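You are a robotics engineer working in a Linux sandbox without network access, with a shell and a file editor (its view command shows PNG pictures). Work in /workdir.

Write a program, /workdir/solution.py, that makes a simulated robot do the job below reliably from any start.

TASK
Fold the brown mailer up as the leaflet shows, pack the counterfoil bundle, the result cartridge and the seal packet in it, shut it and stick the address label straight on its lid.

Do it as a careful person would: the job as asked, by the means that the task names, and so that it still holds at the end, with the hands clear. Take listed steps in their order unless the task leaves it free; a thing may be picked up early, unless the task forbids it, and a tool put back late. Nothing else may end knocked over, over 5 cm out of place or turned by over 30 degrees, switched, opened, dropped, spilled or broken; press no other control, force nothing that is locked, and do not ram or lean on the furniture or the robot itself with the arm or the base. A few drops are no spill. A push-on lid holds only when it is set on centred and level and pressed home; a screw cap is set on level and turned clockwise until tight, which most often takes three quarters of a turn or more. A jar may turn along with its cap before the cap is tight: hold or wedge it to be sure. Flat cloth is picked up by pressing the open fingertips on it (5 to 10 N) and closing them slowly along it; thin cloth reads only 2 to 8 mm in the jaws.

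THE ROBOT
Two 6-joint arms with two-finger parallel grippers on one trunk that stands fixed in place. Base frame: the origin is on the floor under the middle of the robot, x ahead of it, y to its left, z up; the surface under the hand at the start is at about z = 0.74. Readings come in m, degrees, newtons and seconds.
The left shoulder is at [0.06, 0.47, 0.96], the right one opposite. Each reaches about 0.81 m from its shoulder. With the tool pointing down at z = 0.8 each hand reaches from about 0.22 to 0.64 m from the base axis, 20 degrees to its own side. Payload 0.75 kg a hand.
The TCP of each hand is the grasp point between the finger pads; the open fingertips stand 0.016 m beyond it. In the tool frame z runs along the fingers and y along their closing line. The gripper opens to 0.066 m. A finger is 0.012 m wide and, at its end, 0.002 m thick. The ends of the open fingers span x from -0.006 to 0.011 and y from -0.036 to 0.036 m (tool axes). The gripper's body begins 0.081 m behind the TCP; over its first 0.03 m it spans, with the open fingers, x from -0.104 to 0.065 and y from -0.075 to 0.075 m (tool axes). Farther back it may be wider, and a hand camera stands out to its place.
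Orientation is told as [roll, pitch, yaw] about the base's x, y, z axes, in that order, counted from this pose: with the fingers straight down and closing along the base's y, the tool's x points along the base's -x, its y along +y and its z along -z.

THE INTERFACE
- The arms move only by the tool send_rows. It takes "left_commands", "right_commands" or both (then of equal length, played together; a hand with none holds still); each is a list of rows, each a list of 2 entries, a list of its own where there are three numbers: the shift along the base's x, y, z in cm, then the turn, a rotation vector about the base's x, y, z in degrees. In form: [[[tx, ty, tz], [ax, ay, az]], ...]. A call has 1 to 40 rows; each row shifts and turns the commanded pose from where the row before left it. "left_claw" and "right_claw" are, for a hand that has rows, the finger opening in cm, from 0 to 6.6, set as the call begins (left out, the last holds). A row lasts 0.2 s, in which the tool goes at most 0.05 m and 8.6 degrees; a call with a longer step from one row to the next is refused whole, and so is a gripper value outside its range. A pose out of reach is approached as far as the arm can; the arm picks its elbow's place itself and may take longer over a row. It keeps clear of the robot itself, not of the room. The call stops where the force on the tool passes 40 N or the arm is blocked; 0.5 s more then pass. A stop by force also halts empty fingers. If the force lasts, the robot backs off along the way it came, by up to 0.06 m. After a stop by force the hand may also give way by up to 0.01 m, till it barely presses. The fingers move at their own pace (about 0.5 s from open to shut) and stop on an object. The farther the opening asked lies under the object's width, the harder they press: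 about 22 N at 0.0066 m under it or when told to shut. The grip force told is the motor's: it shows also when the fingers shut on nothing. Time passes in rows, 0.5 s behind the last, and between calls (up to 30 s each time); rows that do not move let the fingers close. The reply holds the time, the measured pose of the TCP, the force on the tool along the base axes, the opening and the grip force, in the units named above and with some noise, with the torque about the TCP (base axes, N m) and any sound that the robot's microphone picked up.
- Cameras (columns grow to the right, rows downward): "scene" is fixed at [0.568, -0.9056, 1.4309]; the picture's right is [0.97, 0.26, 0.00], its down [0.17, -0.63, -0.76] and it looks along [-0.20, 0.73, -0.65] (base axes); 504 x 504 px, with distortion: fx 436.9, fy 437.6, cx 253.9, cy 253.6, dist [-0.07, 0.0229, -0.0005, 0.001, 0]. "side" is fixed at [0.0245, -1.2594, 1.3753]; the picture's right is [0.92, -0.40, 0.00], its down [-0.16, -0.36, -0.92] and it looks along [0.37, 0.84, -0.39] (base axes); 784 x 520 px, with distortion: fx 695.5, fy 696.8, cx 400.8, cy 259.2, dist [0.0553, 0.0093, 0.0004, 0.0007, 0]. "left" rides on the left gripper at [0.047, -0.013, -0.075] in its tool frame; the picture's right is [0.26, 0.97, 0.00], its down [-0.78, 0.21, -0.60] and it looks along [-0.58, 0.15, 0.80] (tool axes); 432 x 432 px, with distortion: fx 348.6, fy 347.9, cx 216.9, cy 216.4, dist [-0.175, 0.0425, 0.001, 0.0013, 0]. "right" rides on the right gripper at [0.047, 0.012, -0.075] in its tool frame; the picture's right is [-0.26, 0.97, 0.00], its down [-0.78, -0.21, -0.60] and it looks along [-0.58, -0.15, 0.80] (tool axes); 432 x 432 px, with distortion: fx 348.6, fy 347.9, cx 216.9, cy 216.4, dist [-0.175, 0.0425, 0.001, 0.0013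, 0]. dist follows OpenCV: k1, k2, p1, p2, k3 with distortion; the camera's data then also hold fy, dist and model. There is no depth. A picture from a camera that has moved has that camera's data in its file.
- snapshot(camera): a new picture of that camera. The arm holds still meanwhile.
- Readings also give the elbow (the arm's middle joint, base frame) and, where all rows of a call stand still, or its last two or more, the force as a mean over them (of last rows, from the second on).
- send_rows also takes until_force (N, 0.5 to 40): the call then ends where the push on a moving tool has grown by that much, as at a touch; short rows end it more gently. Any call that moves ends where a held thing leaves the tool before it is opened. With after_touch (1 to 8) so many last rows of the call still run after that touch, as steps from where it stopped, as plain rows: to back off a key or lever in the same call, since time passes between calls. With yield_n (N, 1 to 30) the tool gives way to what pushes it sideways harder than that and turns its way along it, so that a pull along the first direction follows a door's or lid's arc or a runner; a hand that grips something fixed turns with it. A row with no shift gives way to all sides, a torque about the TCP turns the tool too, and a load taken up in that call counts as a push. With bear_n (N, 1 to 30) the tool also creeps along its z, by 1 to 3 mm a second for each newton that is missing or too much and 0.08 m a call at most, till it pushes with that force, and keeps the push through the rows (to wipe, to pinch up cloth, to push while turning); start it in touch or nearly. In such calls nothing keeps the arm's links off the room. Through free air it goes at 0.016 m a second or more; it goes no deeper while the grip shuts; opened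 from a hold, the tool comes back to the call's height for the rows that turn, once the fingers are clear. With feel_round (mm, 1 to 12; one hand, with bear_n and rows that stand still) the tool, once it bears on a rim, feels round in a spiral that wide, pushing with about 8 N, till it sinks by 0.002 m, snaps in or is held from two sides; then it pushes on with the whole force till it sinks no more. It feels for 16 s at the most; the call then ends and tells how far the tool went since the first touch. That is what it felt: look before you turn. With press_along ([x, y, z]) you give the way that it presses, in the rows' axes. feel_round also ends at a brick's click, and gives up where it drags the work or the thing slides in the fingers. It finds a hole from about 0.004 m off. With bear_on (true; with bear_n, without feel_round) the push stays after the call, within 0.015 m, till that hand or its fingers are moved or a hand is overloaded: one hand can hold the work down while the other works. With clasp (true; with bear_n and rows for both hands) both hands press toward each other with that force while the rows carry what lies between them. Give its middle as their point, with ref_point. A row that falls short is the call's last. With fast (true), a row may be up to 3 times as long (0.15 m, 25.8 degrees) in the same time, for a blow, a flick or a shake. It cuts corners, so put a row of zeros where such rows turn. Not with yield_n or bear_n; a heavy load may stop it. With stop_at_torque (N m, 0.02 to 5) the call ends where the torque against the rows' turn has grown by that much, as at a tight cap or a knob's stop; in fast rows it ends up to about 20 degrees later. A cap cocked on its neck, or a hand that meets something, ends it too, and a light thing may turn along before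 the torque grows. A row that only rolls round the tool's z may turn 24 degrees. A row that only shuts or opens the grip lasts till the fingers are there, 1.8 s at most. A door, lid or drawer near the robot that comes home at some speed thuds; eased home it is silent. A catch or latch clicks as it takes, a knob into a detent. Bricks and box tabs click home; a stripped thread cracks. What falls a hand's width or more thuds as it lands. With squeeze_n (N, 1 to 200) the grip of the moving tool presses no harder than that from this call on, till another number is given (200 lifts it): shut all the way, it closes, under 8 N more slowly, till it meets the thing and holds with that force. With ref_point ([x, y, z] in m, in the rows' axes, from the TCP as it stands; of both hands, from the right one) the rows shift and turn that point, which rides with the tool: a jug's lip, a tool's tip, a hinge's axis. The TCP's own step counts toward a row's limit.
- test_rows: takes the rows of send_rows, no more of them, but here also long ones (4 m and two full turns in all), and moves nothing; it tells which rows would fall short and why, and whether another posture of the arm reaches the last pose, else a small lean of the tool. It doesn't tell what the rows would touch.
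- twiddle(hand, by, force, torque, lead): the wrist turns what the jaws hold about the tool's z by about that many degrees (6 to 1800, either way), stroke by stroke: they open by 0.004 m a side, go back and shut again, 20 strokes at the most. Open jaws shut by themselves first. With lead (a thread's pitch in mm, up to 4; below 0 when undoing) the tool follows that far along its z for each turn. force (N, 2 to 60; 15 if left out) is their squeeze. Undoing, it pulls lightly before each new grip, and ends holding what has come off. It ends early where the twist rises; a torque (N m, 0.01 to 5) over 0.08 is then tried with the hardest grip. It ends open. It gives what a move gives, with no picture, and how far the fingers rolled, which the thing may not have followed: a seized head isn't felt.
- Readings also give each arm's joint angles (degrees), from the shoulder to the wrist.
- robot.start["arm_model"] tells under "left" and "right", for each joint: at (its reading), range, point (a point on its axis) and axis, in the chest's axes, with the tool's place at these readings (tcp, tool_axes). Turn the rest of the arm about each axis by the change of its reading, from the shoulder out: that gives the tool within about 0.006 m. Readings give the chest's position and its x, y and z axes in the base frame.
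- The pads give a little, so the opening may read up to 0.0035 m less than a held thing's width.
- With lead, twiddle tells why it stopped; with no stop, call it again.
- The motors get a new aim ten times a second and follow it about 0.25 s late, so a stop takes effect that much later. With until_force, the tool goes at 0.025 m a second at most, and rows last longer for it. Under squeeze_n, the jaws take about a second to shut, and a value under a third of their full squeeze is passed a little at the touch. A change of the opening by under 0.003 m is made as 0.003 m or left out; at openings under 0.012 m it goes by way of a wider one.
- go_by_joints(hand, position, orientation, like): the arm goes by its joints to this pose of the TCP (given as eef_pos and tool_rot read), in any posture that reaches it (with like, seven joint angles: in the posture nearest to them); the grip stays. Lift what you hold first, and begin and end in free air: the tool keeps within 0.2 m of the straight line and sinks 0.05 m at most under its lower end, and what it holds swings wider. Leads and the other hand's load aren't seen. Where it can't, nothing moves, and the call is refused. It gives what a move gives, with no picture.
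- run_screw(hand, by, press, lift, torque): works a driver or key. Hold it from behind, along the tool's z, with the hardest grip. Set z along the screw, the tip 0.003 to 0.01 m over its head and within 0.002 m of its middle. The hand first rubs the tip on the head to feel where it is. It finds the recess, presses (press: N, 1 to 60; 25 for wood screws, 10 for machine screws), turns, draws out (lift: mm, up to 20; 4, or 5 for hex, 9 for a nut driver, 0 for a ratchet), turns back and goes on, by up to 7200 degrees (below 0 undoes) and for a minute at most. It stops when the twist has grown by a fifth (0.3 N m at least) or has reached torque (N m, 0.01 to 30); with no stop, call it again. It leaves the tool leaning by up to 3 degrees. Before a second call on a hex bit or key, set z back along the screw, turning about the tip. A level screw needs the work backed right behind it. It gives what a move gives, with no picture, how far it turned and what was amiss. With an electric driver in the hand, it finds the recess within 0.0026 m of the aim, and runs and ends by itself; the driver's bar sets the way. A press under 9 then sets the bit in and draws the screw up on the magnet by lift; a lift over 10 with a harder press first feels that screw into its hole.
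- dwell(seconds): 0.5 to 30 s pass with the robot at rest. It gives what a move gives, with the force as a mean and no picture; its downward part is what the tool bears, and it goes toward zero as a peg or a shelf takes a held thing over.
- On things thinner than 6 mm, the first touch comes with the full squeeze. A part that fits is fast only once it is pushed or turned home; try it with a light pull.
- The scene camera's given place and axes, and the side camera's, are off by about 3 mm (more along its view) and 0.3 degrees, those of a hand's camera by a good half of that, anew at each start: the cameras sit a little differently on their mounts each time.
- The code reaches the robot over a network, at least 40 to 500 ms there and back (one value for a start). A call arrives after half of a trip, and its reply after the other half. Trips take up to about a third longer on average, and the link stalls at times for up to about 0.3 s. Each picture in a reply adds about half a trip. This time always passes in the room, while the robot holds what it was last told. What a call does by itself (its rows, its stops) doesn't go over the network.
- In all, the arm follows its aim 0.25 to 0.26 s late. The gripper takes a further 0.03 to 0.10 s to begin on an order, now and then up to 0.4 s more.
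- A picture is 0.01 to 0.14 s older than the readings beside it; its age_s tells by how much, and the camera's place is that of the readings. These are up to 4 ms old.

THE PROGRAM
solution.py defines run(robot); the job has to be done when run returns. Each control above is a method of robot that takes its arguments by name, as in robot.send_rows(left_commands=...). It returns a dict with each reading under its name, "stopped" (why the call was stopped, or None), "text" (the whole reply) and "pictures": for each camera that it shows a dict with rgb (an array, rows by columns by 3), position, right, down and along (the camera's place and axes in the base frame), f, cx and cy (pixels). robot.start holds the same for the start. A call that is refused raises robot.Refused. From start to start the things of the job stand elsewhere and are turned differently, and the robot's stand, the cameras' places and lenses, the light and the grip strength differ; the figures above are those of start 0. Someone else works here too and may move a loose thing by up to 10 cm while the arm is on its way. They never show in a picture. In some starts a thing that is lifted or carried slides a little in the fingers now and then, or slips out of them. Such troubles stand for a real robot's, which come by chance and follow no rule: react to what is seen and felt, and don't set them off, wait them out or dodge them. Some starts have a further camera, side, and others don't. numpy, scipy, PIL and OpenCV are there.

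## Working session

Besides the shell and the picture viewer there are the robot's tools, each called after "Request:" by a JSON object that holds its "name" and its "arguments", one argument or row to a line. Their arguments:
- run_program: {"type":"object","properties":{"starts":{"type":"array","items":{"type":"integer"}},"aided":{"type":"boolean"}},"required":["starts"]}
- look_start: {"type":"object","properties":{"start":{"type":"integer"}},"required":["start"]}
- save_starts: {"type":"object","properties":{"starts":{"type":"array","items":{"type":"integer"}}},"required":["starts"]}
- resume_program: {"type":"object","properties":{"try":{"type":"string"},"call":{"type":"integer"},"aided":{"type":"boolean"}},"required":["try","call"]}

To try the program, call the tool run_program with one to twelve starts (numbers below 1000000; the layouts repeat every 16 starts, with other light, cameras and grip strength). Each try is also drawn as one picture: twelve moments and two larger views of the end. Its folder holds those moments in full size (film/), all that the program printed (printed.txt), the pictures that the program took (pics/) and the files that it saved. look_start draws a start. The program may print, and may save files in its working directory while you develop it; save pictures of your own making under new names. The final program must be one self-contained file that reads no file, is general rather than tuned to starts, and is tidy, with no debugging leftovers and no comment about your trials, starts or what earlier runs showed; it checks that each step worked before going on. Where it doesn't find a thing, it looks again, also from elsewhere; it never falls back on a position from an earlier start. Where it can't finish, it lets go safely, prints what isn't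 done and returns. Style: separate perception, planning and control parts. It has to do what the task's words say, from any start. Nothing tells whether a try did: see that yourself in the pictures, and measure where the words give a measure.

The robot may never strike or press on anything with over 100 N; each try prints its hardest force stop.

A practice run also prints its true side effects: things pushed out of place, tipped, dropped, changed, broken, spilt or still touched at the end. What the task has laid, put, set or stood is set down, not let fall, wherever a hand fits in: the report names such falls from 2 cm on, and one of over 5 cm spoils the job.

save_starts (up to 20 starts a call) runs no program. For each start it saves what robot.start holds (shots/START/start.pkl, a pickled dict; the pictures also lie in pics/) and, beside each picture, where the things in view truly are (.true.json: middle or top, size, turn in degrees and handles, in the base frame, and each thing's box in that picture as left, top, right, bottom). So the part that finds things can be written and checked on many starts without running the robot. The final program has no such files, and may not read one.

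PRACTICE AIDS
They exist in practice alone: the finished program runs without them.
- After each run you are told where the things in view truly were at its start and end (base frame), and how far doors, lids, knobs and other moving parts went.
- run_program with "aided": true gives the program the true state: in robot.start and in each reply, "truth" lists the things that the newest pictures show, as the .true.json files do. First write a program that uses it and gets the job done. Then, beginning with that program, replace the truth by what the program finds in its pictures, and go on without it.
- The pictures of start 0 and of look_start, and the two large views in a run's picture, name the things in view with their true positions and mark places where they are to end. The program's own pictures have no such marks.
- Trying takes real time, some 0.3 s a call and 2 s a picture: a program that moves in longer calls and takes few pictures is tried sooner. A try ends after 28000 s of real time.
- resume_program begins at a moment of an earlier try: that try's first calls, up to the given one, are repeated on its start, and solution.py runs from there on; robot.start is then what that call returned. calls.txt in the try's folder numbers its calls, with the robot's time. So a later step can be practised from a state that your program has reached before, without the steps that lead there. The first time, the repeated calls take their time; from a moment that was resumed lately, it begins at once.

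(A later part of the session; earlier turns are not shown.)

```bash
cd /workdir && cat src/4b_bench.py src/3_track.py src/3b_things.py
```

```text
# --------------------------------------------------------------------------------------------
# Planning: where on the bench to fold, and where to put things that are in the way
# --------------------------------------------------------------------------------------------

FINGER_ROOM = vec(*mirrored([(80, 285), (145, 200), (145, 115), (172, 105), (175, 62), (235, 58),
                             (258, 20), (258, -35), (235, -58), (175, -62), (170, -110), (90, -145)]))
HAND_ROOM = vec(*mirrored([(75, 277), (135, 190), (140, 110), (225, 95), (228, 20), (320, 12),
                           (320, -32), (265, -75), (135, -115)]))
SCOOP_SPOTS = vec(*mirrored([(143, 74), (236, -10), (60, -51)]))
FRONT_SPOTS = vec(*mirrored([(45, -122)]))
SLOTS = {CARTRIDGE: Pose((-22, 2, CARD)), PACKET: Pose((27, 2, CARD)),
         BUNDLE: Pose((0, 2, CARD + CARTRIDGE.size[2]))}
LABEL_SPOT = Pose((22, 2, 67))
HALF_TURN = Pose.flat(0, 0, 180)


def laid(points, places):
    """The points of a plane shape, laid at each of the places (x, y, yaw)."""
    x, y, yaw = np.moveaxis(np.asarray(places, float)[..., None, :], -1, 0)
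    (c, n), (u, v) = cos_sin(yaw), np.asarray(points).T[:2]
    return np.stack([x + c * u - n * v, y + n * u + c * v], -1)


def rim_of(outline):
    return np.vstack([outline, along_edges(outline, 15)[0]])


def depth_in(cells):
    """How far each cell of the map lies inside a region; negative outside it."""
    return MAP_CELL * (distance_transform_edt(cells) - distance_transform_edt(~cells))


def lack(depth, points, margin):
    """The cost of points that lie less deep in a region than they should."""
    return np.maximum(0, margin - sample(depth, (points - MAP[0, 0]) / MAP_CELL).min(-1))**2 / 16


def mailer_rims(angles, place):
    poses = panel_poses(angles, place)
    return np.vstack([poses[name].outer(points[::3]) for name, (points, _) in RIMS.items()])


def hand_clearance(aim, points):
    local = aim.inner(points)[:, None]
    return norm(np.maximum(0, np.maximum(HAND_BLOCKS[:, 0] - local, local - HAND_BLOCKS[:, 1]))).min()


class BenchPlan:
    """The place at which the front wall is raised, the blank's route to it, and the place for
    the rest of the work."""

    def __init__(self, bare, label, blank):
        feeder, sheet = (label.outer(at_height(outline, 0)) for outline in (FEEDER, LABEL))
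        standing = cells_within(feeder) | (~bare & (np.cumsum(bare, 0) > 0))
        self.on_bench, self.free = depth_in(bare), depth_in(~standing)
        self.off_feeder = depth_in(~cells_within(feeder, sheet))
        self.front_place = self.best_place(vec(0, 402, 0), 85, 374, FRONT_SPOTS, BLANK)
        self.work_place = self.best_place(vec(0, 372, 0), 60, 332, SCOOP_SPOTS, HAND_ROOM)
        way = self.best_way(vec(*blank.p[:2], blank.yaw), self.front_place.p)
        self.route = [Pose.flat(*stop) for stop in way]
        passed = np.linspace(np.vstack([(*blank.p[:2], blank.yaw), way[:-1]]), way, 12).reshape(-1, 3)
        self.aside = depth_in(~cells_within(*laid(BLANK, passed), *laid(
            FINGER_ROOM, np.linspace(self.front_place.p, self.work_place.p, 4))))

    def best_place(self, wanted, sideways, nearest, spots, room):
        places = np.mgrid[-sideways:sideways + 1:5, nearest:wanted[1] + 25:4, 0:1].reshape(3, -1).T
        cost = (norm((places - wanted) / (50, 30, 1))**2 + lack(self.on_bench, laid(spots, places), 6)
                + lack(self.free, laid(rim_of(BLANK), places), 5)
                + lack(self.off_feeder, laid(rim_of(room), places), 14))
        return Pose.flat(*places[cost.argmin()])

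    def best_way(self, start, goal):
        """The stops (x, y, yaw) of a slide on which the blank meets nothing that stands."""
        vias = np.mgrid[-120:121:20, 300:441:20, 0:1.1:.25].reshape(3, -1).T * (1, 1, start[2])
        vias = np.vstack([goal, vias])
        passed = np.vstack([np.linspace(start, vias, 11)[1:], np.linspace(vias, goal, 11)[1:]])
        margin = min(12, *sample(self.free, (laid(rim_of(BLANK), [start, goal]) - MAP[0, 0]) / MAP_CELL).min(1))
        cost = (lack(self.free, laid(rim_of(BLANK), passed), margin).max(0)
                + lack(self.on_bench, laid([(-95, 0), (95, 0)], vias * (1, 1, 0)), 30)
                + (norm(vias - start) + norm(vias - goal)) / 100 + .5 * (vias != goal).any(1))
        ends = [start, vias[cost.argmin()], goal][:3 if cost.argmin() else 2]
        return np.vstack([np.linspace(a, b, 2 + int(abs(b[2] - a[2]) / 48))[1:] for a, b in zip(ends, ends[1:])])

    def in_the_way(self, thing, pose):
        return lack(self.aside, pose.outer(rim_of(footprint(thing)))[:, :2], 6) > 0

    def parking_spots(self, thing, poses):
        """Spots for a thing beside the work, the best first."""
        spots = np.mgrid[-500:501:10, 230:681:10, 0:180:15].reshape(3, -1).T
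        spots = spots[sample(self.aside, (spots[:, :2] - MAP[0, 0]) / MAP_CELL) > 20]
        others = [pose.outer(footprint(other, 8)) for other, pose in poses.items() if other != thing]
        rims = laid(rim_of(footprint(thing)), spots)
        cost = (lack(self.aside, rims, 18) + 2 * lack(self.on_bench, rims, 14) + lack(self.free, rims, 50) / 20
                + lack(depth_in(~cells_within(*others)), rims, 24) + lack(self.off_feeder, rims, 100) / 10
                + norm(spots[:, :2] - poses[thing].p[:2]) / 100
                + abs(wrapped(spots[:, 2] - poses[thing].yaw, 180)) / 200)
        return (Pose.flat(*spots[k]) for k in np.argsort(cost) if cost[k] < 20)


class Carry:
    """How a hand takes a thing from one pose to another; into a box, if its place is given."""

    def __init__(self, hand, tilt, lean, start, goal, box):
        self.hand, self.start, self.goal, self.box = hand, start, goal, box
        self.catch = Aim((4 + abs(tilt) / 4) * Z, hand_axes(hand, tilt, lean, 180))
        self.grip = Aim(self.catch.p, hand_axes(hand, 0, lean, 180))
        self.put = self.grip.within(goal)

    @classmethod
    def easiest(cls, arms, obstacles, start, goal, box=None):
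        """The carry whose one grip serves best at both ends, or None."""
        leans, goals = ((-15, -19), [goal]) if box else ((0, -15, 15, -30, 30), [goal, goal * HALF_TURN])
        best, least = None, np.inf
        for hand, tilt, lean, *ends in product(SIDE, (0, 8, -8), leans, [start, start * HALF_TURN], goals):
            carry, cost = cls(hand, tilt, lean, *ends, box), (lean / 30)**2 + (tilt / 8)**2
            path = [carry.over_start(75), carry.over_start(0)] + carry.path()
            if cost < least and (cost := cost + arms[hand].trouble(path, obstacles)) < least:
                best, least = carry, cost
        return best

    def over_start(self, height):
        """The aim so high over the thing from which the hand's camera sees all of it."""
        return self.catch.shifted(height * vec(0, .25, 1)).within(self.start)

    def round_the_lid(self, height):
        if not self.box:
            return []
        s, (x, y, _) = SIDE[self.hand], self.box.inner(self.start.p)
        behind = Aim(self.box.outer((s * max(s * x, 270), y - 30, height)), self.over_start(0).R)
        return [behind] * int(y > 40) + [Aim(self.box.outer((250 * s, -15, height)), self.put.R)]

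    def path(self):
        """The low way from the start to over the goal, or to the side of the box."""
        end = self.box.outer((165 * SIDE[self.hand], -5, 32)) if self.box else self.put.p + 28 * Z
        return [self.over_start(0).shifted(28 * Z)] + self.round_the_lid(32) + [Aim(end, self.put.R)]


# --------------------------------------------------------------------------------------------
# Perception: the mailer at any stage of folding, by its outline
# --------------------------------------------------------------------------------------------

CORNERS = {name: np.vstack([at_height(panel.outline, z) for z in (-CARD / 2, CARD / 2)])
           for name, panel in PANELS.items()}
RIMS = {name: along_edges(at_height(panel.outline, 0), 3.4) for name, panel in PANELS.items()}
SHRINK = 3


def filled(shape, outlines):
    image = np.zeros(shape, np.uint8)
    for pixels in outlines:
        cv2.fillConvexPoly(image, cv2.convexHull(np.int32(16 * pixels)), 1, shift=4)
    return image


class MailerFit:
    """Fits the mailer's place and folds to pictures. The doubts say how far each fold may be from
    what is expected; the values are changes, in units of these doubts."""

    def __init__(self, views, place, angles, doubts):
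        self.views, self.names = views, list(doubts)
        self.expected = np.r_[place.p[:2], place.yaw, [angles[name] for name in doubts]]
        self.doubts = np.r_[12, 12, 5, list(doubts.values())]
        self.place, self.angles, self.agreement = place, dict(angles), 0
        self.evidence = [view.card_evidence[::SHRINK, ::SHRINK] for view in views]

    def poses(self, values):
        x, y, yaw, *angles = self.expected + self.doubts * values[:len(self.doubts)]
        self.place = Pose.flat(x, y, yaw)
        self.angles.update(zip(self.names, angles))
        return panel_poses(self.angles, self.place)

    def overlap(self, values):
        poses = self.poses(values)
        corners = [poses[name].outer(points) for name, points in CORNERS.items()]
        ends = np.cumsum([len(points) for points in corners])[:-1]
        return sum((seen * filled(seen.shape, np.split(view.pixels(np.vstack(corners)) / SHRINK, ends))).sum()
                   for view, seen in zip(self.views, self.evidence)) - 6 * values[3:] @ values[3:]

    def climb(self, values):
        for step, count in ((1, 1), (.6, 2), (.7, 5), (.4, 2), (.2, 2), (.1, 2)):
            for way in np.eye(len(values)):
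                values = max((values + k * step * way for k in sorted(range(-count, count + 1), key=abs)),
                             key=self.overlap)
        return values

    def outline(self, view, poses):
        """For each panel, the points of its rim that bound the mailer in a picture; and the
        picture's outward direction at these."""
        rims = {}
        for name, (points, ways) in RIMS.items():
            camera = poses[name].inverse() * view.pose
            normals = view.normals(points, ways, camera) * np.sign(camera.p[2])
            thick = view.pixels(points + Z, camera) - view.pixels(points, camera)
            points = points + np.outer(np.sign((thick * normals).sum(1)), CARD / 2 * Z)
            rims[name] = points, view.pixels(points, camera), normals
        covered = filled(view.light.shape, [pixels for _, pixels, _ in rims.values()])
        free = {name: view.shows(pixels) & (sample(covered, pixels + 3 * normals) == 0)
                for name, (_, pixels, normals) in rims.items()}
        return ({name: rims[name][0][free[name]] for name in rims},
                np.vstack([rims[name][2][free[name]] for name in rims]))

    def refine(self, values):
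        """Moves the outline onto the pictures' edges; each camera may shift a little."""
        values = np.r_[values, np.zeros(3 * len(self.views))]
        for reach in (9, 6, 4, 3):
            outlines = [self.outline(view, self.poses(values)) for view in self.views]

            def pixels(values):
                poses, shifts = self.poses(values), values[len(self.doubts):].reshape(-1, 3)
                return [view.pixels(np.vstack([poses[name].outer(rim[name]) for name in rim]) + shift)
                        for view, (rim, _), shift in zip(self.views, outlines, shifts)]

            edges = [(*steepest_fall(view.brownness, at, normals, reach), normals,
                      sample(np.float32(view.lit), at + 3 * normals) > .5)
                     for view, at, (_, normals) in zip(self.views, pixels(values), outlines)]
            found, fall, normals, lit = (np.concatenate(part) for part in zip(*edges))

            def misfit(values):
                return ((np.vstack(pixels(values)) - found) * normals).sum(1) * (fall > 1.2) / 3

            values, off, _ = robust_fit(misfit, values, reach / 12, restraint=1)
        agree = (fall > 1.2) & (abs(off) < .5)
        self.agreement = agree.sum() / max((lit | agree).sum(), 100)
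        return self

    def near(self):
        return self.refine(self.climb(np.zeros(len(self.doubts))))

    def far(self):
        """Searches the surroundings of the expected place first."""
        grid = np.mgrid[-12:12.1:2, -12:12.1:2, -9:9.1:3].reshape(3, -1).T
        starts = sorted(np.c_[grid, np.zeros((len(grid), len(self.names)))], key=self.overlap)[-4:]
        return self.refine(max(map(self.climb, starts), key=self.overlap))


# --------------------------------------------------------------------------------------------
# Perception: the things to pack, the label and the bare bench
# --------------------------------------------------------------------------------------------

def grid_about(centre, reach, cell):
    steps = np.arange(-reach, reach, cell)
    return np.stack(np.meshgrid(centre[0] + steps, centre[1] + steps), -1)


def colour_mask(thing, view):
    tint = view.tint / norm(thing.tint)
    share = tint @ unit(thing.tint)
    coloured = ((share > .5) & (share < 2.5) & (share > .85 * norm(tint))
                & (view.light > thing.least_light * np.percentile(view.light, 80)))
    return cv2.morphologyEx(np.uint8(coloured), cv2.MORPH_OPEN, np.ones((2, 2)))


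def sight_thing(thing, view, grid, floor):
    """The patches of a thing's colour and size in a picture: the pose of each, and its misfit."""
    width, length, height = thing.size
    cell = grid[0, 1, 0] - grid[0, 0, 0]
    seen = view.from_above(colour_mask(thing, view), at_height(grid, floor + height)) > .5
    disc = cv2.getStructuringElement(cv2.MORPH_ELLIPSE, (int(24 / cell) | 1,) * 2)
    count, patches = cv2.connectedComponents(cv2.morphologyEx(np.uint8(seen), cv2.MORPH_CLOSE, disc))
    areas = np.bincount(patches[seen], minlength=count) * cell**2 / (length * width)
    eye, found = view.pose.p, []
    for k in np.flatnonzero((areas > .15) & (areas < 2)):
        as_top = cv2.convexHull(np.float32(grid[seen & (patches == k)]))[:, 0]
        as_bottom = as_top + (as_top - eye[:2]) * height / (eye[2] - floor - height)
        area, footprint = cv2.intersectConvexConvex(as_top, np.float32(as_bottom))
        if area > .6 * length * width:
            corners = cv2.boxPoints(cv2.minAreaRect(footprint))
            across, along = sorted(np.diff(corners[:3], axis=0), key=norm)
            found.append((Pose.flat(*corners.mean(0), angle_of(*across), floor),
                          abs(norm(along) - length) + abs(norm(across) - width)
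                          + 40 * (1 - area / norm(along) / norm(across))))
    return found


def find_thing(thing, views, near=None, floor=0):
    """The pose of a thing's underside, where the pictures best agree on it; or None."""
    grid = grid_about((0, 450), 750, 2) if near is None else grid_about(near, 190, 1)
    found = [(pose, 26 - off) for view in views
             for pose, off in sight_thing(thing, view, grid, floor) if off < 22]

    def support(pair):
        return pair[1] + sum(merit for pose, merit in found if norm(pose.p - pair[0].p) < 25)

    return max(found, key=support)[0] if found else None


def slide_in_grip(thing, view, pose):
    """By how much a held thing lies ahead of where it should, seen by its end; None if unsure."""
    _, length, height = thing.size
    grid = np.stack(np.meshgrid(np.arange(-8, 9), np.arange(-25, 25, .5) - length / 2), -1)
    seen = view.from_above(colour_mask(thing, view), pose.outer(at_height(grid, height))).mean(1) > .5
    return seen.argmax() / 2 - 25 if seen.any() and not seen[0] else None


def mean_under(image, outline, yaw):
    """For each cell of the map, an image's mean within an outline that is laid there."""
    shape = np.zeros((61, 61), np.float32)
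    cv2.fillPoly(shape, [np.int32(outline @ turn(-yaw * Z)[:2, :2] / MAP_CELL + 30.5)], 1)
    return cv2.filter2D(image, -1, shape / shape.sum(), borderType=cv2.BORDER_CONSTANT)


def find_label(views):
    """The label's rough pose, as a light patch on the feeder's dark top; or None."""
    beside = mirrored([(57, 100), (57, -4), (33, -4), (33, 43)])
    yaws, total = np.arange(0, 360, 5), 0
    for view in views:
        blue = cv2.morphologyEx(view.rgb[..., 2], cv2.MORPH_CLOSE, np.ones((5, 5)))
        level = view.from_above(blue / np.median(blue[view.lit]), at_height(MAP, FEEDER_HEIGHT))
        light = np.float32(np.interp(level, (.6, 1.4), (-1, 1)))
        dark = np.float32(np.interp(level, (.15, .3, .7, .95), (0, 1, 1, -1)))
        total += np.array([np.maximum(0, np.minimum(mean_under(light, .85 * LABEL, yaw),
                                                    mean_under(dark, beside, yaw)))**2 for yaw in yaws])
    k, row, column = np.unravel_index(total.argmax(), total.shape)
    return Pose.flat(*MAP[row, column], yaws[k], FEEDER_HEIGHT) if total.max() > .3 else None


def fit_label(views, pose):
    """Moves the label within its plane onto its edges in close pictures; None if it is not there."""
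    points, ways = along_edges(at_height(LABEL, 0), 2.5)
    images = [np.log(30 + cv2.morphologyEx(view.rgb[..., 2], cv2.MORPH_CLOSE, np.ones((11, 11))))
              for view in views]
    for reach in (24, 14, 8, 4):
        def pixels(change):
            return [view.pixels((pose * Pose.flat(*change)).outer(points)) for view in views]

        normals = [view.normals(pose.outer(points), ways @ pose.R.T) for view in views]
        edges = [steepest_fall(*parts, reach) for parts in zip(images, pixels(ZERO), normals)]
        found, fall = (np.concatenate(part) for part in zip(*edges))

        def misfit(change):
            return ((np.vstack(pixels(change)) - found) * np.vstack(normals)).sum(1) * (fall > .012)

        change, off, _ = robust_fit(misfit, ZERO, reach / 8, restraint=.01)
        pose = pose * Pose.flat(*change)
    return pose if np.mean((fall > .012) & (abs(off) < 2.5)) > .5 else None


def bare_bench(views, covered):
    """The cells of the map that are seen to be bench top, or that only loose things cover."""
    bare = np.zeros_like(covered)
    for view in views:
        plain = gaussian_gradient_magnitude(np.log(view.light), 1) < .022
        plain &= view.lit & (norm(cv2.blur(view.tint, (3, 3))) < .12)
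        count, patches = cv2.connectedComponents(cv2.erode(np.uint8(plain), np.ones((3, 3))))
        pixels = view.pixels(at_height(MAP, 0))
        seen = map_coordinates(patches, [pixels[..., 1], pixels[..., 0]], order=0) * ~covered
        beside = np.bincount(seen[maximum_filter(covered, 13)], minlength=count) > 40
        bare |= (seen > 0) & beside[seen] & (MAP[..., 1] > PLATFORM[:, 1].max())
    bare = maximum_filter(cv2.erode(np.uint8(bare), np.ones((3, 3))), 5) > 0
    if not bare.any():
        raise Failure('the bench top is not to be seen')
    bare |= covered & cells_within(cv2.convexHull(np.float32(MAP[bare]))[:, 0])
    return cv2.morphologyEx(np.uint8(bare), cv2.MORPH_CLOSE, np.ones((7, 7))) > 0
```

```bash
cd /workdir && cat src/2_see.py; cat dev/harness.py dev/x4.py; cat build res lg mockall
```

```text
# --------------------------------------------------------------------------------------------
# Perception: pictures and edges
# --------------------------------------------------------------------------------------------

CARD_WARMTH = .305      # by how much the card's log(red / blue) exceeds the bench top's


class View:
    """One picture, with its lens and the place from which it was taken."""

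    def __init__(self, camera, picture, q=None):
        self.camera, self.q = camera, q
        self.rgb = cv2.GaussianBlur(np.asarray(picture['rgb'], np.float32) + 1, (0, 0), .8)
        self.focal = vec(picture['f'], picture.get('fy', picture['f']))
        self.centre = vec(picture['cx'], picture['cy'])
        self.distortion = np.array(picture.get('dist', [0] * 5), float)
        axes = np.column_stack([picture[name] for name in ('right', 'down', 'along')])
        self.told = ROBOT * Pose(1000 * np.array(picture['position']),
                                 Rotation.from_matrix(axes).as_matrix())
        self.pose = self.told
        self.light = self.rgb.mean(2)
        self.lit = self.light > .4 * np.percentile(self.light, 80)
        self.warmth = np.log(self.rgb[..., 0] / self.rgb[..., 2])
        self.bench_tint = np.zeros(2)

    @property
    def tint(self):
        """By how much log(red / green) and log(blue / green) exceed the bench top's."""
        return np.log(self.rgb[..., ::2] / self.rgb[..., 1:2]) - self.bench_tint

    @property
    def bench_warmth(self):
        return self.bench_tint[0] - self.bench_tint[1]

    @property
    def brownness(self):
        """Nothing on the bench top and on black, and growing with the light on card."""
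        return self.rgb[..., 0] - np.exp(self.bench_warmth) * self.rgb[..., 2]

    @property
    def card_evidence(self):
        """Positive on card, lit or shaded, negative on other lit things, and nothing in the dark."""
        excess = (self.warmth - self.bench_warmth) / CARD_WARMTH
        strong = self.brownness > .1 * np.percentile(self.light, 80)
        return np.interp(excess, (.4, .8, 2.2, 3), (-1, 1, 1, 0)) * (self.lit | strong)

    def pixels(self, points, pose=None):
        ray = (pose or self.pose).inner(points)
        x, y = np.clip(ray[..., :2] / np.maximum(ray[..., 2:], 1), -1.5, 1.5).T
        k1, k2, p1, p2, k3 = self.distortion
        r = x * x + y * y
        gain = 1 + r * (k1 + r * (k2 + r * k3))
        bent = np.array([x * gain + 2 * p1 * x * y + p2 * (r + 2 * x * x),
                         y * gain + 2 * p2 * x * y + p1 * (r + 2 * y * y)]).T
        return bent * self.focal + self.centre

    def shows(self, pixels, margin=3):
        return ((pixels > margin) & (pixels < vec(*self.light.shape[::-1]) - 1 - margin)).all(-1)

    def normals(self, points, ways, pose=None):
        """The picture's direction to the left of edges, as one walks along them on the picture."""
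        step = unit(self.pixels(points + .1 * ways, pose) - self.pixels(points, pose))
        return np.c_[step[:, 1], -step[:, 0]]

    def from_above(self, image, grid):
        """An image of this view, resampled at a grid of points; zero where they are unseen."""
        return cv2.remap(np.float32(image), np.float32(self.pixels(grid)), None, cv2.INTER_LINEAR)


def sample(image, pixels):
    return map_coordinates(image, [pixels[..., 1], pixels[..., 0]], order=1, mode='nearest')


def steepest_fall(image, pixels, normals, reach, weigh=None):
    """Where along each normal the image falls most steeply, and how steeply."""
    steps = np.arange(-reach - 4, reach + 4.01, .5)
    line = pixels[:, None] + normals[:, None] * steps[:, None]
    fall = -gaussian_filter1d(sample(image, line), 1.5, order=1, axis=1)
    if weigh:
        fall *= weigh(line)
    rows, best = np.arange(len(fall)), 8 + fall[:, 8:-8].argmax(1)
    before, peak, after = (fall[rows, best + k] for k in (-1, 0, 1))
    shift = np.clip(.25 * (before - after) / np.minimum(before + after - 2 * peak, -1e-6), -.5, .5)
    return pixels + normals * (steps[best] + shift)[:, None], peak


def bench_tint(views):
    """The bench top's tint in one camera's pictures of bench and card."""
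    warmth = np.concatenate([view.warmth[view.lit] for view in views])
    tints = np.concatenate([view.tint[view.lit] + view.bench_tint for view in views])
    counts = np.sqrt(gaussian_filter1d(np.histogram(warmth, 200, (-.5, 1.5))[0] * 1., 2))
    apart = round(100 * CARD_WARMTH)
    bench = np.argmax(counts[:-apart] + counts[apart:]) / 100 - .495
    return np.median(tints[abs(warmth - bench) < .03], 0)


# --------------------------------------------------------------------------------------------
# Perception: the flat blank, and the arms' calibration on it
# --------------------------------------------------------------------------------------------

MAP_CELL = 5
MAP = np.stack(np.meshgrid(np.arange(-750, 750, MAP_CELL), np.arange(-100, 950, MAP_CELL)), -1)
FINGER_RIM = ((11, 7.1, 3), (8.4, 2.5, 15.2), (8.4, 0, 15.2), (-1, 0, 15.2), (-7.5, 0, -18))
Sighting = namedtuple('Sighting', 'view pose weight')   # a camera's pose in the blank's frame


def cells_within(*outlines):
    cells = np.zeros(MAP.shape[:2], np.uint8)
    for outline in outlines:
        cv2.fillPoly(cells, [np.int32(16 * (outline[:, :2] - MAP[0, 0]) / MAP_CELL)], 1, shift=4)
    return cells > 0


def blank_scores(view, yaws):
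    """How well the flat blank matches a picture, for each yaw and each cell of the map."""
    excess = (view.warmth - view.bench_warmth) / CARD_WARMTH
    evidence = np.clip(3 - 6 * abs(excess - 1), -1, 1) * view.lit
    seen = view.from_above(evidence, at_height(MAP, CARD))
    scores = []
    for yaw in yaws:
        shape = np.zeros((131, 131), np.float32)
        cv2.fillPoly(shape, [np.int32(BLANK @ turn(-yaw * Z)[:2, :2] / MAP_CELL + 65.5)], 1)
        scores.append(cv2.filter2D(seen, -1, 2 * shape - maximum_filter(shape, 9),
                                   borderType=cv2.BORDER_CONSTANT))
    return np.array(scores)


def find_blank(views):
    """The blank's rough pose as each picture has it, or None where no blank shows."""
    yaws = np.arange(0, 360, 5)
    scores = [blank_scores(view, yaws) for view in views]
    total = sum(maximum_filter(score, (3, 9, 9), mode='wrap') + score for score in scores)
    k, row, column = np.unravel_index(total.argmax(), total.shape)
    if total.max() < 3000:
        return None
    near = (abs(wrapped(yaws - yaws[k])) <= 15)[:, None, None] & (norm(MAP - MAP[row, column]) < 90)
    peaks = [np.unravel_index((score * near).argmax(), total.shape) for score in scores]
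    return [Pose.flat(*MAP[row, column], yaws[k]) for k, row, column in peaks]


def fit_camera(view, pose, points, ways, image, reaches, firmness, least_fall, weigh=None):
    """Moves a camera's pose till known edges lie on the picture's. Gives the pose, the edge
    points that agree, those that were looked for, and the Jacobian of the first."""
    for reach in reaches:
        pixels = view.pixels(points, pose)
        shown = np.flatnonzero(view.shows(pixels))
        normals = view.normals(points[shown], ways[shown], pose)
        found, fall = steepest_fall(image, pixels[shown], normals, reach, weigh)
        clear = fall > least_fall

        def misfit(change):
            off = view.pixels(points[shown[clear]], pose.nudged(change)) - found[clear]
            return np.r_[(off * normals[clear]).sum(1), change * firmness]

        change, off, slopes = robust_fit(misfit, np.zeros(6), reach / 8)
        pose = pose.nudged(change)
    agree = abs(off[:-6]) < 1
    return pose, shown[clear][agree], shown, slopes[:-6][agree]


def sight_blank(view, blank, reach):
    """Measures where a picture was taken from, by the flat blank's outline; None if unsure."""
    points, ways = along_edges(at_height(BLANK, CARD), 4)

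    def not_into_dark(line):
        light = sample(view.light, line)
        return np.roll(light, -8, 1) > .5 * np.roll(light, 8, 1)

    reaches = [r for r in (30, 20, 12, 6, 4) if r <= reach]
    pose, agree, shown, slopes = fit_camera(view, blank.inverse() * view.pose, points, ways,
                                            view.brownness, reaches, np.repeat((.1, .3), 3), 1.5,
                                            not_into_dark)
    lit = sample(np.float32(view.lit), view.pixels(points[shown], pose)).sum()
    if len(agree) < max(40, .55 * lit):
        return None
    spread = np.linalg.inv(slopes.T @ slopes / 2 + 1e-6 * np.eye(6)) + np.diag(np.repeat((.3, .004), 3))
    return Sighting(view, pose, np.linalg.cholesky(np.linalg.inv(spread)).T)


def sight_fingers(view):
    """A hand camera's pose in its tool's frame, by the open fingertips; None if unsure."""
    rims = [(np.array(FINGER_RIM) + FULL_OPENING / 2 * Y) * (1, s, 1) for s in (1, -1)]
    edges = [along_edges(rims[0][::-1], 1.2, False), along_edges(rims[1], 1.2, False)]
    points, ways = (np.vstack(part) for part in zip(*edges))
    mount = tcp_pose(view.camera, view.q).inverse() * view.told
    pose, agree, shown, _ = fit_camera(view, mount, points, ways, -np.log(view.light + 30),
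                                       (20, 12, 6, 4), np.repeat((.1, 100), 3), .03)
    return pose if len(agree) > .7 * len(shown) else None


class Calibration:
    """How far the arms' joints and feet and the cameras' mounts are off from what is told."""

    def __init__(self):
        self.joints = {hand: np.zeros(6) for hand in SIDE}
        self.feet = {hand: Pose(ZERO) for hand in SIDE}
        self.mounts = {camera: np.zeros(6) for camera in (*SIDE, 'scene')}
        self.values = np.zeros(40)
        self.mount_shifts = {hand: [] for hand in SIDE}
        self.bench_tints, self.blanks, self.sightings = {}, [], []

    def tcp(self, hand, q):
        return self.feet[hand] * tcp_pose(hand, q + self.joints[hand])

    def camera_pose(self, view):
        change = self.mounts[view.camera]
        if view.q is None:
            return view.told.nudged(change)
        mount = tcp_pose(view.camera, view.q).inverse() * view.told
        mount = Pose(mount.p + change[:3], mount.R @ turn(change[3:]))
        return self.tcp(view.camera, view.q) * mount

    def see_colours_and_fingers(self, views):
        for view in views:
            if view.camera not in self.bench_tints:
                same = [other for other in views if other.camera == view.camera]
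                self.bench_tints[view.camera] = bench_tint(same)
            view.bench_tint = self.bench_tints[view.camera]
            if view.q is not None and (mount := sight_fingers(view)):
                told = tcp_pose(view.camera, view.q).inner(view.told.p)
                self.mount_shifts[view.camera].append(mount.p - told)

    def see_blank(self, views):
        """Refines the calibration by pictures of the flat blank; gives its pose, or None."""
        self.see_colours_and_fingers(views)
        guesses = find_blank(views)
        if not guesses:
            return None
        found = [(sight_blank(view, guess, 20), guess) for view, guess in zip(views, guesses)]
        found = [pair for pair in found if pair[0]]
        if len(found) < 2:
            return None
        self.blanks.append(found[0][1])
        self.sightings.append([sighting for sighting, _ in found])
        for reach in (12, 6):
            self.solve(views)
            self.sightings[-1] = [sighting for view in views
                                  if (sighting := sight_blank(view, self.blanks[-1], reach))]
        self.solve(views)
        return self.blanks[-1] if len(self.sightings[-1]) >= 2 else None

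    def solve(self, views):
        def misfit(values):
            self.joints = dict(zip(self.joints, values[:12].reshape(2, 6)))
            self.mounts = dict(zip(self.mounts, values[12:30].reshape(3, 6)))
            self.blanks = [Pose.flat(*row) for row in values[40:].reshape(-1, 3)]
            self.values = values[:40]
            parts = [offsets / (1.2, 1.2, 1.2, 3, 3, 3) for offsets in self.joints.values()]
            for hand, change in zip(SIDE, values[30:40].reshape(2, 5)):
                foot = Pose(shoulder(hand))
                self.feet[hand] = foot.nudged(np.r_[change, 0]) * foot.inverse()
                parts.append(change / (2.5, 2.5, 2.5, .3, .3))
            for camera, change in self.mounts.items():
                shifts = self.mount_shifts.get(camera)
                parts += [(change[:3] - np.median(shifts, 0)) / .3 if shifts else change[:3] / 3,
                          change[3:] / .25]
            parts += [seen.weight @ (blank * seen.pose).change_to(self.camera_pose(seen.view))
                      for blank, group in zip(self.blanks, self.sightings) for seen in group]
            return np.concatenate(parts)

        start = np.r_[self.values, np.ravel([(*blank.p[:2], blank.yaw) for blank in self.blanks])]
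        misfit(robust_fit(misfit, start, 2)[0])
        for view in views:
            view.pose = self.camera_pose(view)



# ---------------- practice harness (never part of the final program)
import pickle, glob, inspect, traceback, io
def log(*a):
    with open('log.txt', 'a') as f: print(*a, file=f)
def ints(v): return ','.join('%d' % round(x) for x in v)
def short(n): return ''.join(w[0] for w in n.split())
def true_pose(t): return Pose.flat(-1000*t['centre'][1], 1000*t['centre'][0], t['yaw']+90)
class Tape:
    def __init__(s, robot):
        s.robot = robot; s.Refused = robot.Refused; s.f = open('tape.pkl', 'wb'); s.n = -1; s.truth = {}; s.seen = {}; s.job = None; s.shift = Pose(ZERO)
        s.start = s.keep(dict(robot.start))
    def keep(s, r):
        s.n += 1; pickle.dump((s.n, r), s.f); s.f.flush()
        s.fresh = {t['name'].replace('brown mailer ', ''): t for t in r.get('truth', [])}; s.truth.update(s.fresh); return r
    def true_place(s): return s.shift * true_pose(s.truth['brown mailer'])
    def state(s, tag, hands):
        j = s.job; o = '%d %s' % (s.n, tag); B = s.true_place() if 'brown mailer' in s.truth else j.place
        for h in hands:
            a = j.rig.arms[h]
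            o += ' |%s %s e%s F%s w%.0f' % (h[0].upper(), ints(B.inner(a.tips.p)), ints((a.tips.p - a.aim.p) @ B.R), ints(a.force @ B.R), a.opening)
        now = {short(n): round(t['now']) for n, t in sorted(s.fresh.items()) if 'now' in t}
        if 'brown mailer' in s.truth:
            T = true_pose(s.truth['brown mailer'])
            for n, t in s.fresh.items():
                k = n.split()[1][0] + 'w' if n.endswith(' ear') else 'LID' if n.endswith('wing') else 0
                if k and k not in now: u = (ROBOT.R @ t['axis']) @ T.R; now[k] = round(angle_of(u[1] * (-1 if k == 'fw' else 1), u[2]) + 3) % 180 - 3
            now.update(box=ints((*B.p[:2], B.yaw)), tilt=s.truth['brown mailer']['tilt'])
            for n in ('counterfoil bundle', 'result cartridge', 'seal packet', 'address label'):
                if n in s.fresh:
                    t = s.fresh[n]; P = true_pose(t); Q = T.inverse() * P; P = Q if norm(Q.p) < 90 else P; now[short(n)] = ints((*P.p[:2], 1000*t['centre'][2]-740, P.yaw, t['tilt']))
        ch = {k: v for k, v in now.items() if (k not in s.seen or abs(vec(*v.split(',')) - vec(*s.seen[k].split(','))).max() > 1 if isinstance(v, str) else abs(s.seen.get(k, 0) - v) > 1)}
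        s.seen.update(ch)
        if tag.startswith('seat'):
            a, b = (s.truth.get(n, {}).get('now', 0) for n in side_panels(hands[0])[1:]); ch.update(top=a, d=round(7 * cos_sin(a)[1] + 66 * cos_sin(a + b)[1], 1), w=round(j.rig.arms[hands[0]].opening, 1))
        log(o, '|', ' '.join('%s=%s' % kv for kv in ch.items()))
    def __getattr__(s, name):
        def call(**k):
            r = s.keep(getattr(s.robot, name)(**k))
            if name in ('send_rows', 'dwell') and s.job:
                f = inspect.currentframe().f_back
                while f.f_code.co_name in ('move', 'go', 'both', 'grip', 'wait', 'send', '<lambda>'): f = f.f_back
                for a in s.job.rig.arms.values(): a.read(r)
                s.state(f.f_code.co_name[:11], [h for h in SIDE if h + '_commands' in k])
                extra = [l[:110] for l in r['text'].split('\n') if not l.startswith(('time', 'left_', 'right_', 'chest', 'left joints', 'right joints', 'stops so'))]
                if extra: log('   !!', extra)
            return r
        return call
def practice(cls, stages, old=None, at=None):
    def run(robot):
        tape = Tape(robot); G = globals()
        class Out(pickle.Pickler):
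            def persistent_id(s, o): return 'tape' if o is tape else o.__name__ if isinstance(o, type) and G.get(o.__name__) is o else None
        class In(pickle.Unpickler):
            def persistent_load(s, n): return tape if n == 'tape' else G.get(n, cls)
        job = cls(tape); todo = list(stages)
        if old and robot.start.get('time', 1) > 0:
            was, tape.n, tape.truth, tape.shift = In(open(glob.glob('/workdir/runs/%s*/at_%s.pkl' % (old, at))[0], 'rb')).load()
            vars(job).update(vars(was)); todo = todo[[f.__name__ for f in todo].index(at):]
        tape.job = job; view, locate = Rig.view, Worker.locate
        def saving(rig, camera):
            v = view(rig, camera); pickle.dump(dict(n=tape.n, camera=camera, q=v.q, pose=(v.pose.p, v.pose.R), warmth=v.bench_tint, place=(*job.place.p[:2], job.place.yaw), shift=tape.shift.p, truth=dict(tape.truth), fresh=set(tape.fresh), angles=dict(job.angles),
                tips={h: (a.tips.p, a.tips.R, a.opening) for h, a in job.rig.arms.items()}), open('view%03d.pkl' % tape.n, 'wb')); return v
        told = {}
        def locating(s, *a, **k):
            r = locate(s, *a, **k); o = '%d  SEE ag%.2f' % (tape.n, FITS[-1].agreement if FITS else 0)
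            if 'brown mailer' in tape.fresh: d = tape.true_place().inverse() * s.place; o += ' err %.1f,%.1f,%.1f' % (*d.p[:2], d.yaw)
            else: o += ' at ' + ints((*s.place.p[:2], s.place.yaw))
            ch = {n: a for n, a in s.angles.items() if abs(a - told.get(n, 0)) > (1.2 if n in ('front wall', 'back wall', 'lid') else 4)}; told.update(ch)
            log(o, ' '.join('%s~%.0f' % (short(n), a) for n, a in ch.items())); return r
        FITS = []; init = MailerFit.__init__
        def noting(s, *a, **k): FITS[:] = [s]; init(s, *a, **k)
        Rig.view, Worker.locate, MailerFit.__init__ = saving, locating, noting
        try:
            for f in todo:
                with open('at_%s.pkl' % f.__name__, 'wb') as file: Out(file).dump((job, tape.n, tape.truth, tape.shift))
                log('== %s at call %d' % (f.__name__, tape.n)); f(job, tape)
        except Exception as e: log('EXC', repr(e), [(t.name, t.lineno) for t in traceback.extract_tb(e.__traceback__)][1:]); job.rig.view('scene')
    return run
def end(job, tape): job.rig.view('scene')
def stage(name):
    def f(job,tape): getattr(job,name)()
    f.__name__=name; return f
def P3(P): return P and ints((*P.p[:2],P.yaw))
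_survey=Job.survey
def survey(job):
    r=_survey(job); tape=job.rig.robot
    if tape.truth: tape.shift=Pose(job.place.p-true_pose(tape.truth['brown mailer']).p)
    log('shift',tape.shift.p.round(1),[len(s) for s in job.rig.calibration.sightings],'blank',P3(job.place),'things',[P3(p) for p in job.things.values()],'label',P3(job.label),'route',job.plan and [P3(p) for p in job.plan.route+[job.plan.work_place]]); return r
Job.survey=survey
def noted(name,show):
    f=globals()[name]
    def g(*a,**k): r=f(*a,**k); log('   ..',name,show(r,*a)); return r
    globals()[name]=g
noted('find_thing',lambda r,th,*a:(th.name[:6],P3(r))); noted('slide_in_grip',lambda r,*a:r)
noted('fit_label',lambda r,v,p:r and (p.inverse()*r).p[:2].round(1).tolist()+[round((p.inverse()*r).yaw,1)])
JOB,STAGES=Job,[stage(n) for n in 'make_room set_out fold_front fold_ears fold_back fold_right fold_left pack_things flaps shut address'.split()]+[end]; run=practice(JOB,STAGES)
#!/bin/bash
cd /workdir; if [ -z "$1" ]; then cat src/*.py > solution.py; else cat src/*.py dev/harness.py $(for a in "$@"; do echo dev/$a.py; done) > solution.py; fi; python3 -m py_compile solution.py
#!/bin/bash
# res RUN STAGE [x-file] : build a solution that resumes RUN at STAGE
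cd /workdir; ./build ${3:-x4}; echo "run=practice(JOB,STAGES,'$1','$2')" >> solution.py; grep "== $2 at" runs/$1*/log.txt
#!/bin/bash
# lg [run-prefix] [from] [to] [all]
d=$(ls -d /workdir/runs/$1* | tail -1); awk -v a=${2:-0} -v b=${3:-9999} '{if($1+0>0)n=$1; if(n>=a&&n<=b)print}' $d/log.txt | cut -c1-190 | if [ -z "$4" ]; then grep -v '| $'; else cat; fi
#!/bin/bash
cd /workdir; for k in 0 1; do (for n in $(seq $k 2 15); do python3 dev/mock.py $n 2>&1 | sed -E 's/hands near [0-9]+ [a-z_]+ ([5-9]|10) .*//' | grep . > tmp/mock_$n.txt; done) & done; wait; for n in $(seq 0 15); do echo "-- $n $(cat tmp/mock_$n.txt)"; done
```

```bash
cd /workdir && cat dev/mock.py; ls runs | tail -20
```

```text
"""mock.py LAYOUT [DQ key | random seed >= 100] [limit]: dry run; clearances of the commanded poses"""
import sys,os,pickle,json,glob,inspect
LAY,KEY,LIM=(list(map(int,sys.argv[1:]))+[3,3,20][len(sys.argv)-1:])[:3]
d='/workdir/tmp/mock%d'%((LAY+KEY)%2); os.makedirs(d,exist_ok=True); os.chdir(d); os.system('rm -f *')
exec(open('/workdir/solution.py').read())
rng=np.random.default_rng(KEY); DQ=pickle.load(open('/workdir/tmp/dq.pkl','rb')).get(KEY) or {h:(KEY>=100)*rng.uniform(-1,1,6)*vec(1.4,.6,.6,4.6,2.6,4.6) for h in SIDE}
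def blocks(w):
    B={'rail':((-15,-75,-95),(20,75,-62)),'plate':((-30,-50,-95),(35,50,-81)),'cam':((42,-25,-87),(67,25,-63)),'dummy':((-110,-23,-138),(-72,23,-92)),'motor':((-72,-25,-135),(25,25,-95)),'wrist':((-35,-35,-230),(35,35,-135))}
    for k,z in enumerate((16,2,-12,-27,-42)):
        t=min(1,(16-z+7)/58); x0,x1,y=-1-25*t,9+19*t,2.5+23.5*t; z0=z-15 if k<4 else -62
        B['f+%d'%k]=((x0,w/2,z0),(x1,w/2+y,z)); B['f-%d'%k]=((x0,-w/2-y,z0),(x1,-w/2,z))
    return list(B),np.array(list(B.values()),float)
U=np.array([p for p in product(np.linspace(0,1,13),repeat=3) if sum(c in (0,1) for c in p)>=2])
def apart(P,W):
    N,B={},{}; best=(99,'','')
    for h in SIDE: N[h],B[h]=blocks(W[h])
    for h in SIDE:
        o=OTHER[h]; Q=P[o].inner(P[h].outer(B[h][:,:1]+U*(B[h][:,1:]-B[h][:,:1])))[:,:,None]
        D=norm(np.maximum(0,np.maximum(B[o][:,0]-Q,Q-B[o][:,1]))); i,_,j=np.unravel_index(D.argmin(),D.shape)
        best=min(best,(D.min(),*((N[h][i],N[o][j]) if h=='left' else (N[o][j],N[h][i]))))
    return best
def who():
    f=inspect.currentframe().f_back; o=[]
    while f and len(o)<2:
        if f.f_code.co_name not in ('call','move','go','both','grip','send_rows','travel','note','go_by_joints','anchor','insist','f'): o.append(f.f_code.co_name)
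        f=f.f_back
    return '<'.join(o)
WORST={}
def note(kind,v,*more):
    k=kind,who()
    if v<WORST.get(k,(1e9,))[0]: WORST[k]=(round(v),r.n+1,*more)
class Robot:
    class Refused(Exception): pass
    def __init__(s,n):
        s.start=pickle.load(open('/workdir/shots/%d/start.pkl'%n,'rb')); s.T=[t for f in glob.glob('/workdir/shots/%d/pics/*.true.json'%n) for t in json.load(open(f))['things']]
        s.start['truth']=s.T; s.t=0; s.n=0; s.c={}; s.w={h:66 for h in SIDE}
    def reply(s):
        r={k:v for k,v in s.start.items() if k!='pictures'}; s.t+=.8; s.n+=1; r.update(text='time click',stopped=None,time=s.t)
        for h in SIDE:
            P=ROBOT.inverse()*tcp_pose(h,s.rig.arms[h].aim_q); r.update({h+'_eef_pos':P.p/1000,h+'_tool_rot':Rotation.from_matrix(P.R@TOOL_DOWN).as_euler('xyz',degrees=True),h+'_grip_width':s.w[h]/1000})
        return r
    def send_rows(s,**k):
        for h in SIDE: s.w[h]=max(k.get(h+'_claw',s.w[h]/10)*10,41 if k.get('squeeze_n')==GENTLE_GRIP else 5)
        n=max(len(k.get(h+'_commands',[])) for h in SIDE)
        for i in range(n):
            for h in SIDE:
                if h+'_commands' not in k: continue
                a,b=k[h+'_commands'][i]; assert norm(a)<=5 and norm(b)<=8.6,(a,b)
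                q0=joint_angles(h,ROBOT*s.c[h]); s.c[h]=Pose(s.c[h].p+10*np.array(a),turn(b)@s.c[h].R); q=joint_angles(h,ROBOT*s.c[h])
                if q is None or q0 is None: note('COMMAND OUT OF REACH',0,h); continue
                if abs(q-q0).max()>25: note('fast joint',-abs(q-q0).max(),h,q0.round(),q.round())
                B=blocks(s.w[h])[1]; Q=tcp_pose(h,q+DQ[h]).outer(B[:,:1]+U*(B[:,1:]-B[:,:1])); c=np.hypot(np.maximum(Q[...,1]-172,0),np.maximum(Q[...,2]-85,0)).min()
                if c<8: note('platform',c,h)
            if (i%2 or i==n-1) and norm(s.c['left'].p-s.c['right'].p)<260:
                e=apart(s.c,s.w)
                if e[0]<LIM: note('hands',*e,'row',i+1)
                if os.environ.get('TRACE')==str(s.n+1): print(i+1,e)
        s.t+=.2*n
        return s.reply()
    def go_by_joints(s,hand,position,orientation,**k):
        s.c[hand]=Pose(1000*np.array(position),Rotation.from_euler('xyz',orientation,degrees=True).as_matrix()@TOOL_DOWN); return s.reply()
    def dwell(s,seconds): s.t+=seconds; return s.reply()
    def snapshot(s,camera): s.n+=1; return {'pictures':{camera:s.start['pictures'][camera]},'truth':s.T}
r=Robot(LAY); _init=Rig.__init__
def init(s,robot): r.rig=s; _init(s,robot); s.calibration.joints=DQ
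Rig.__init__=init
TT={t['name']:true_pose(t) for t in r.T if 'yaw' in t and 'centre' in t}; AT={th:TT[th.name]*Pose.flat(0,0,90) for th in THINGS}
def see(s,v): s.sightings=[[]]; return TT['brown mailer']
Calibration.see_blank=see; _slide=Folder.slide_to
def slide(s,goal,*a):
    rise=s.rise; n=[0]
    def count():
        rise(); n[0]+=1
        if n[0]==2: s.place=goal
    s.rise=count; _slide(s,goal,*a); del s.rise
Folder.slide_to=slide
def near(s): s.agreement=1; return s
MailerFit.near=near
find_thing=lambda th,*a:AT[th]; slide_in_grip=lambda *a:0; fit_label=lambda v,p:p; find_label=lambda v:TT['address label']*Pose(75*Z)
bare_bench=lambda v,c:(MAP[...,1]>235)&((MAP[...,1]<700)|(MAP[...,0]<0))&(MAP[...,0]>min(-320,min(p.p[0] for p in AT.values())-60))
_put=Packer.put_down; _in=Packer.lies_in_box
def put(s,th,c): _put(s,th,c); AT[th]=c.goal
Packer.put_down=put; Packer.lies_in_box=lambda s,t:_in(s,t) or 1
run(r); print('mock',r.n,'calls',round(r.t),'s',os.popen('grep -e EXC -e ^shift log.txt | sed s/.*route//').read().strip())
for k,v in WORST.items(): print(' ',*k,*v)
050_start3
051_start3
052_start3
053_start3
054_start3
055_start3
056_start3
057_start3
058_start3
059_start3
060_start3
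061_start3
062_start3
063_start3
064_start0
064_start13
064_start3
064_start8
065_start3
066_start3
```

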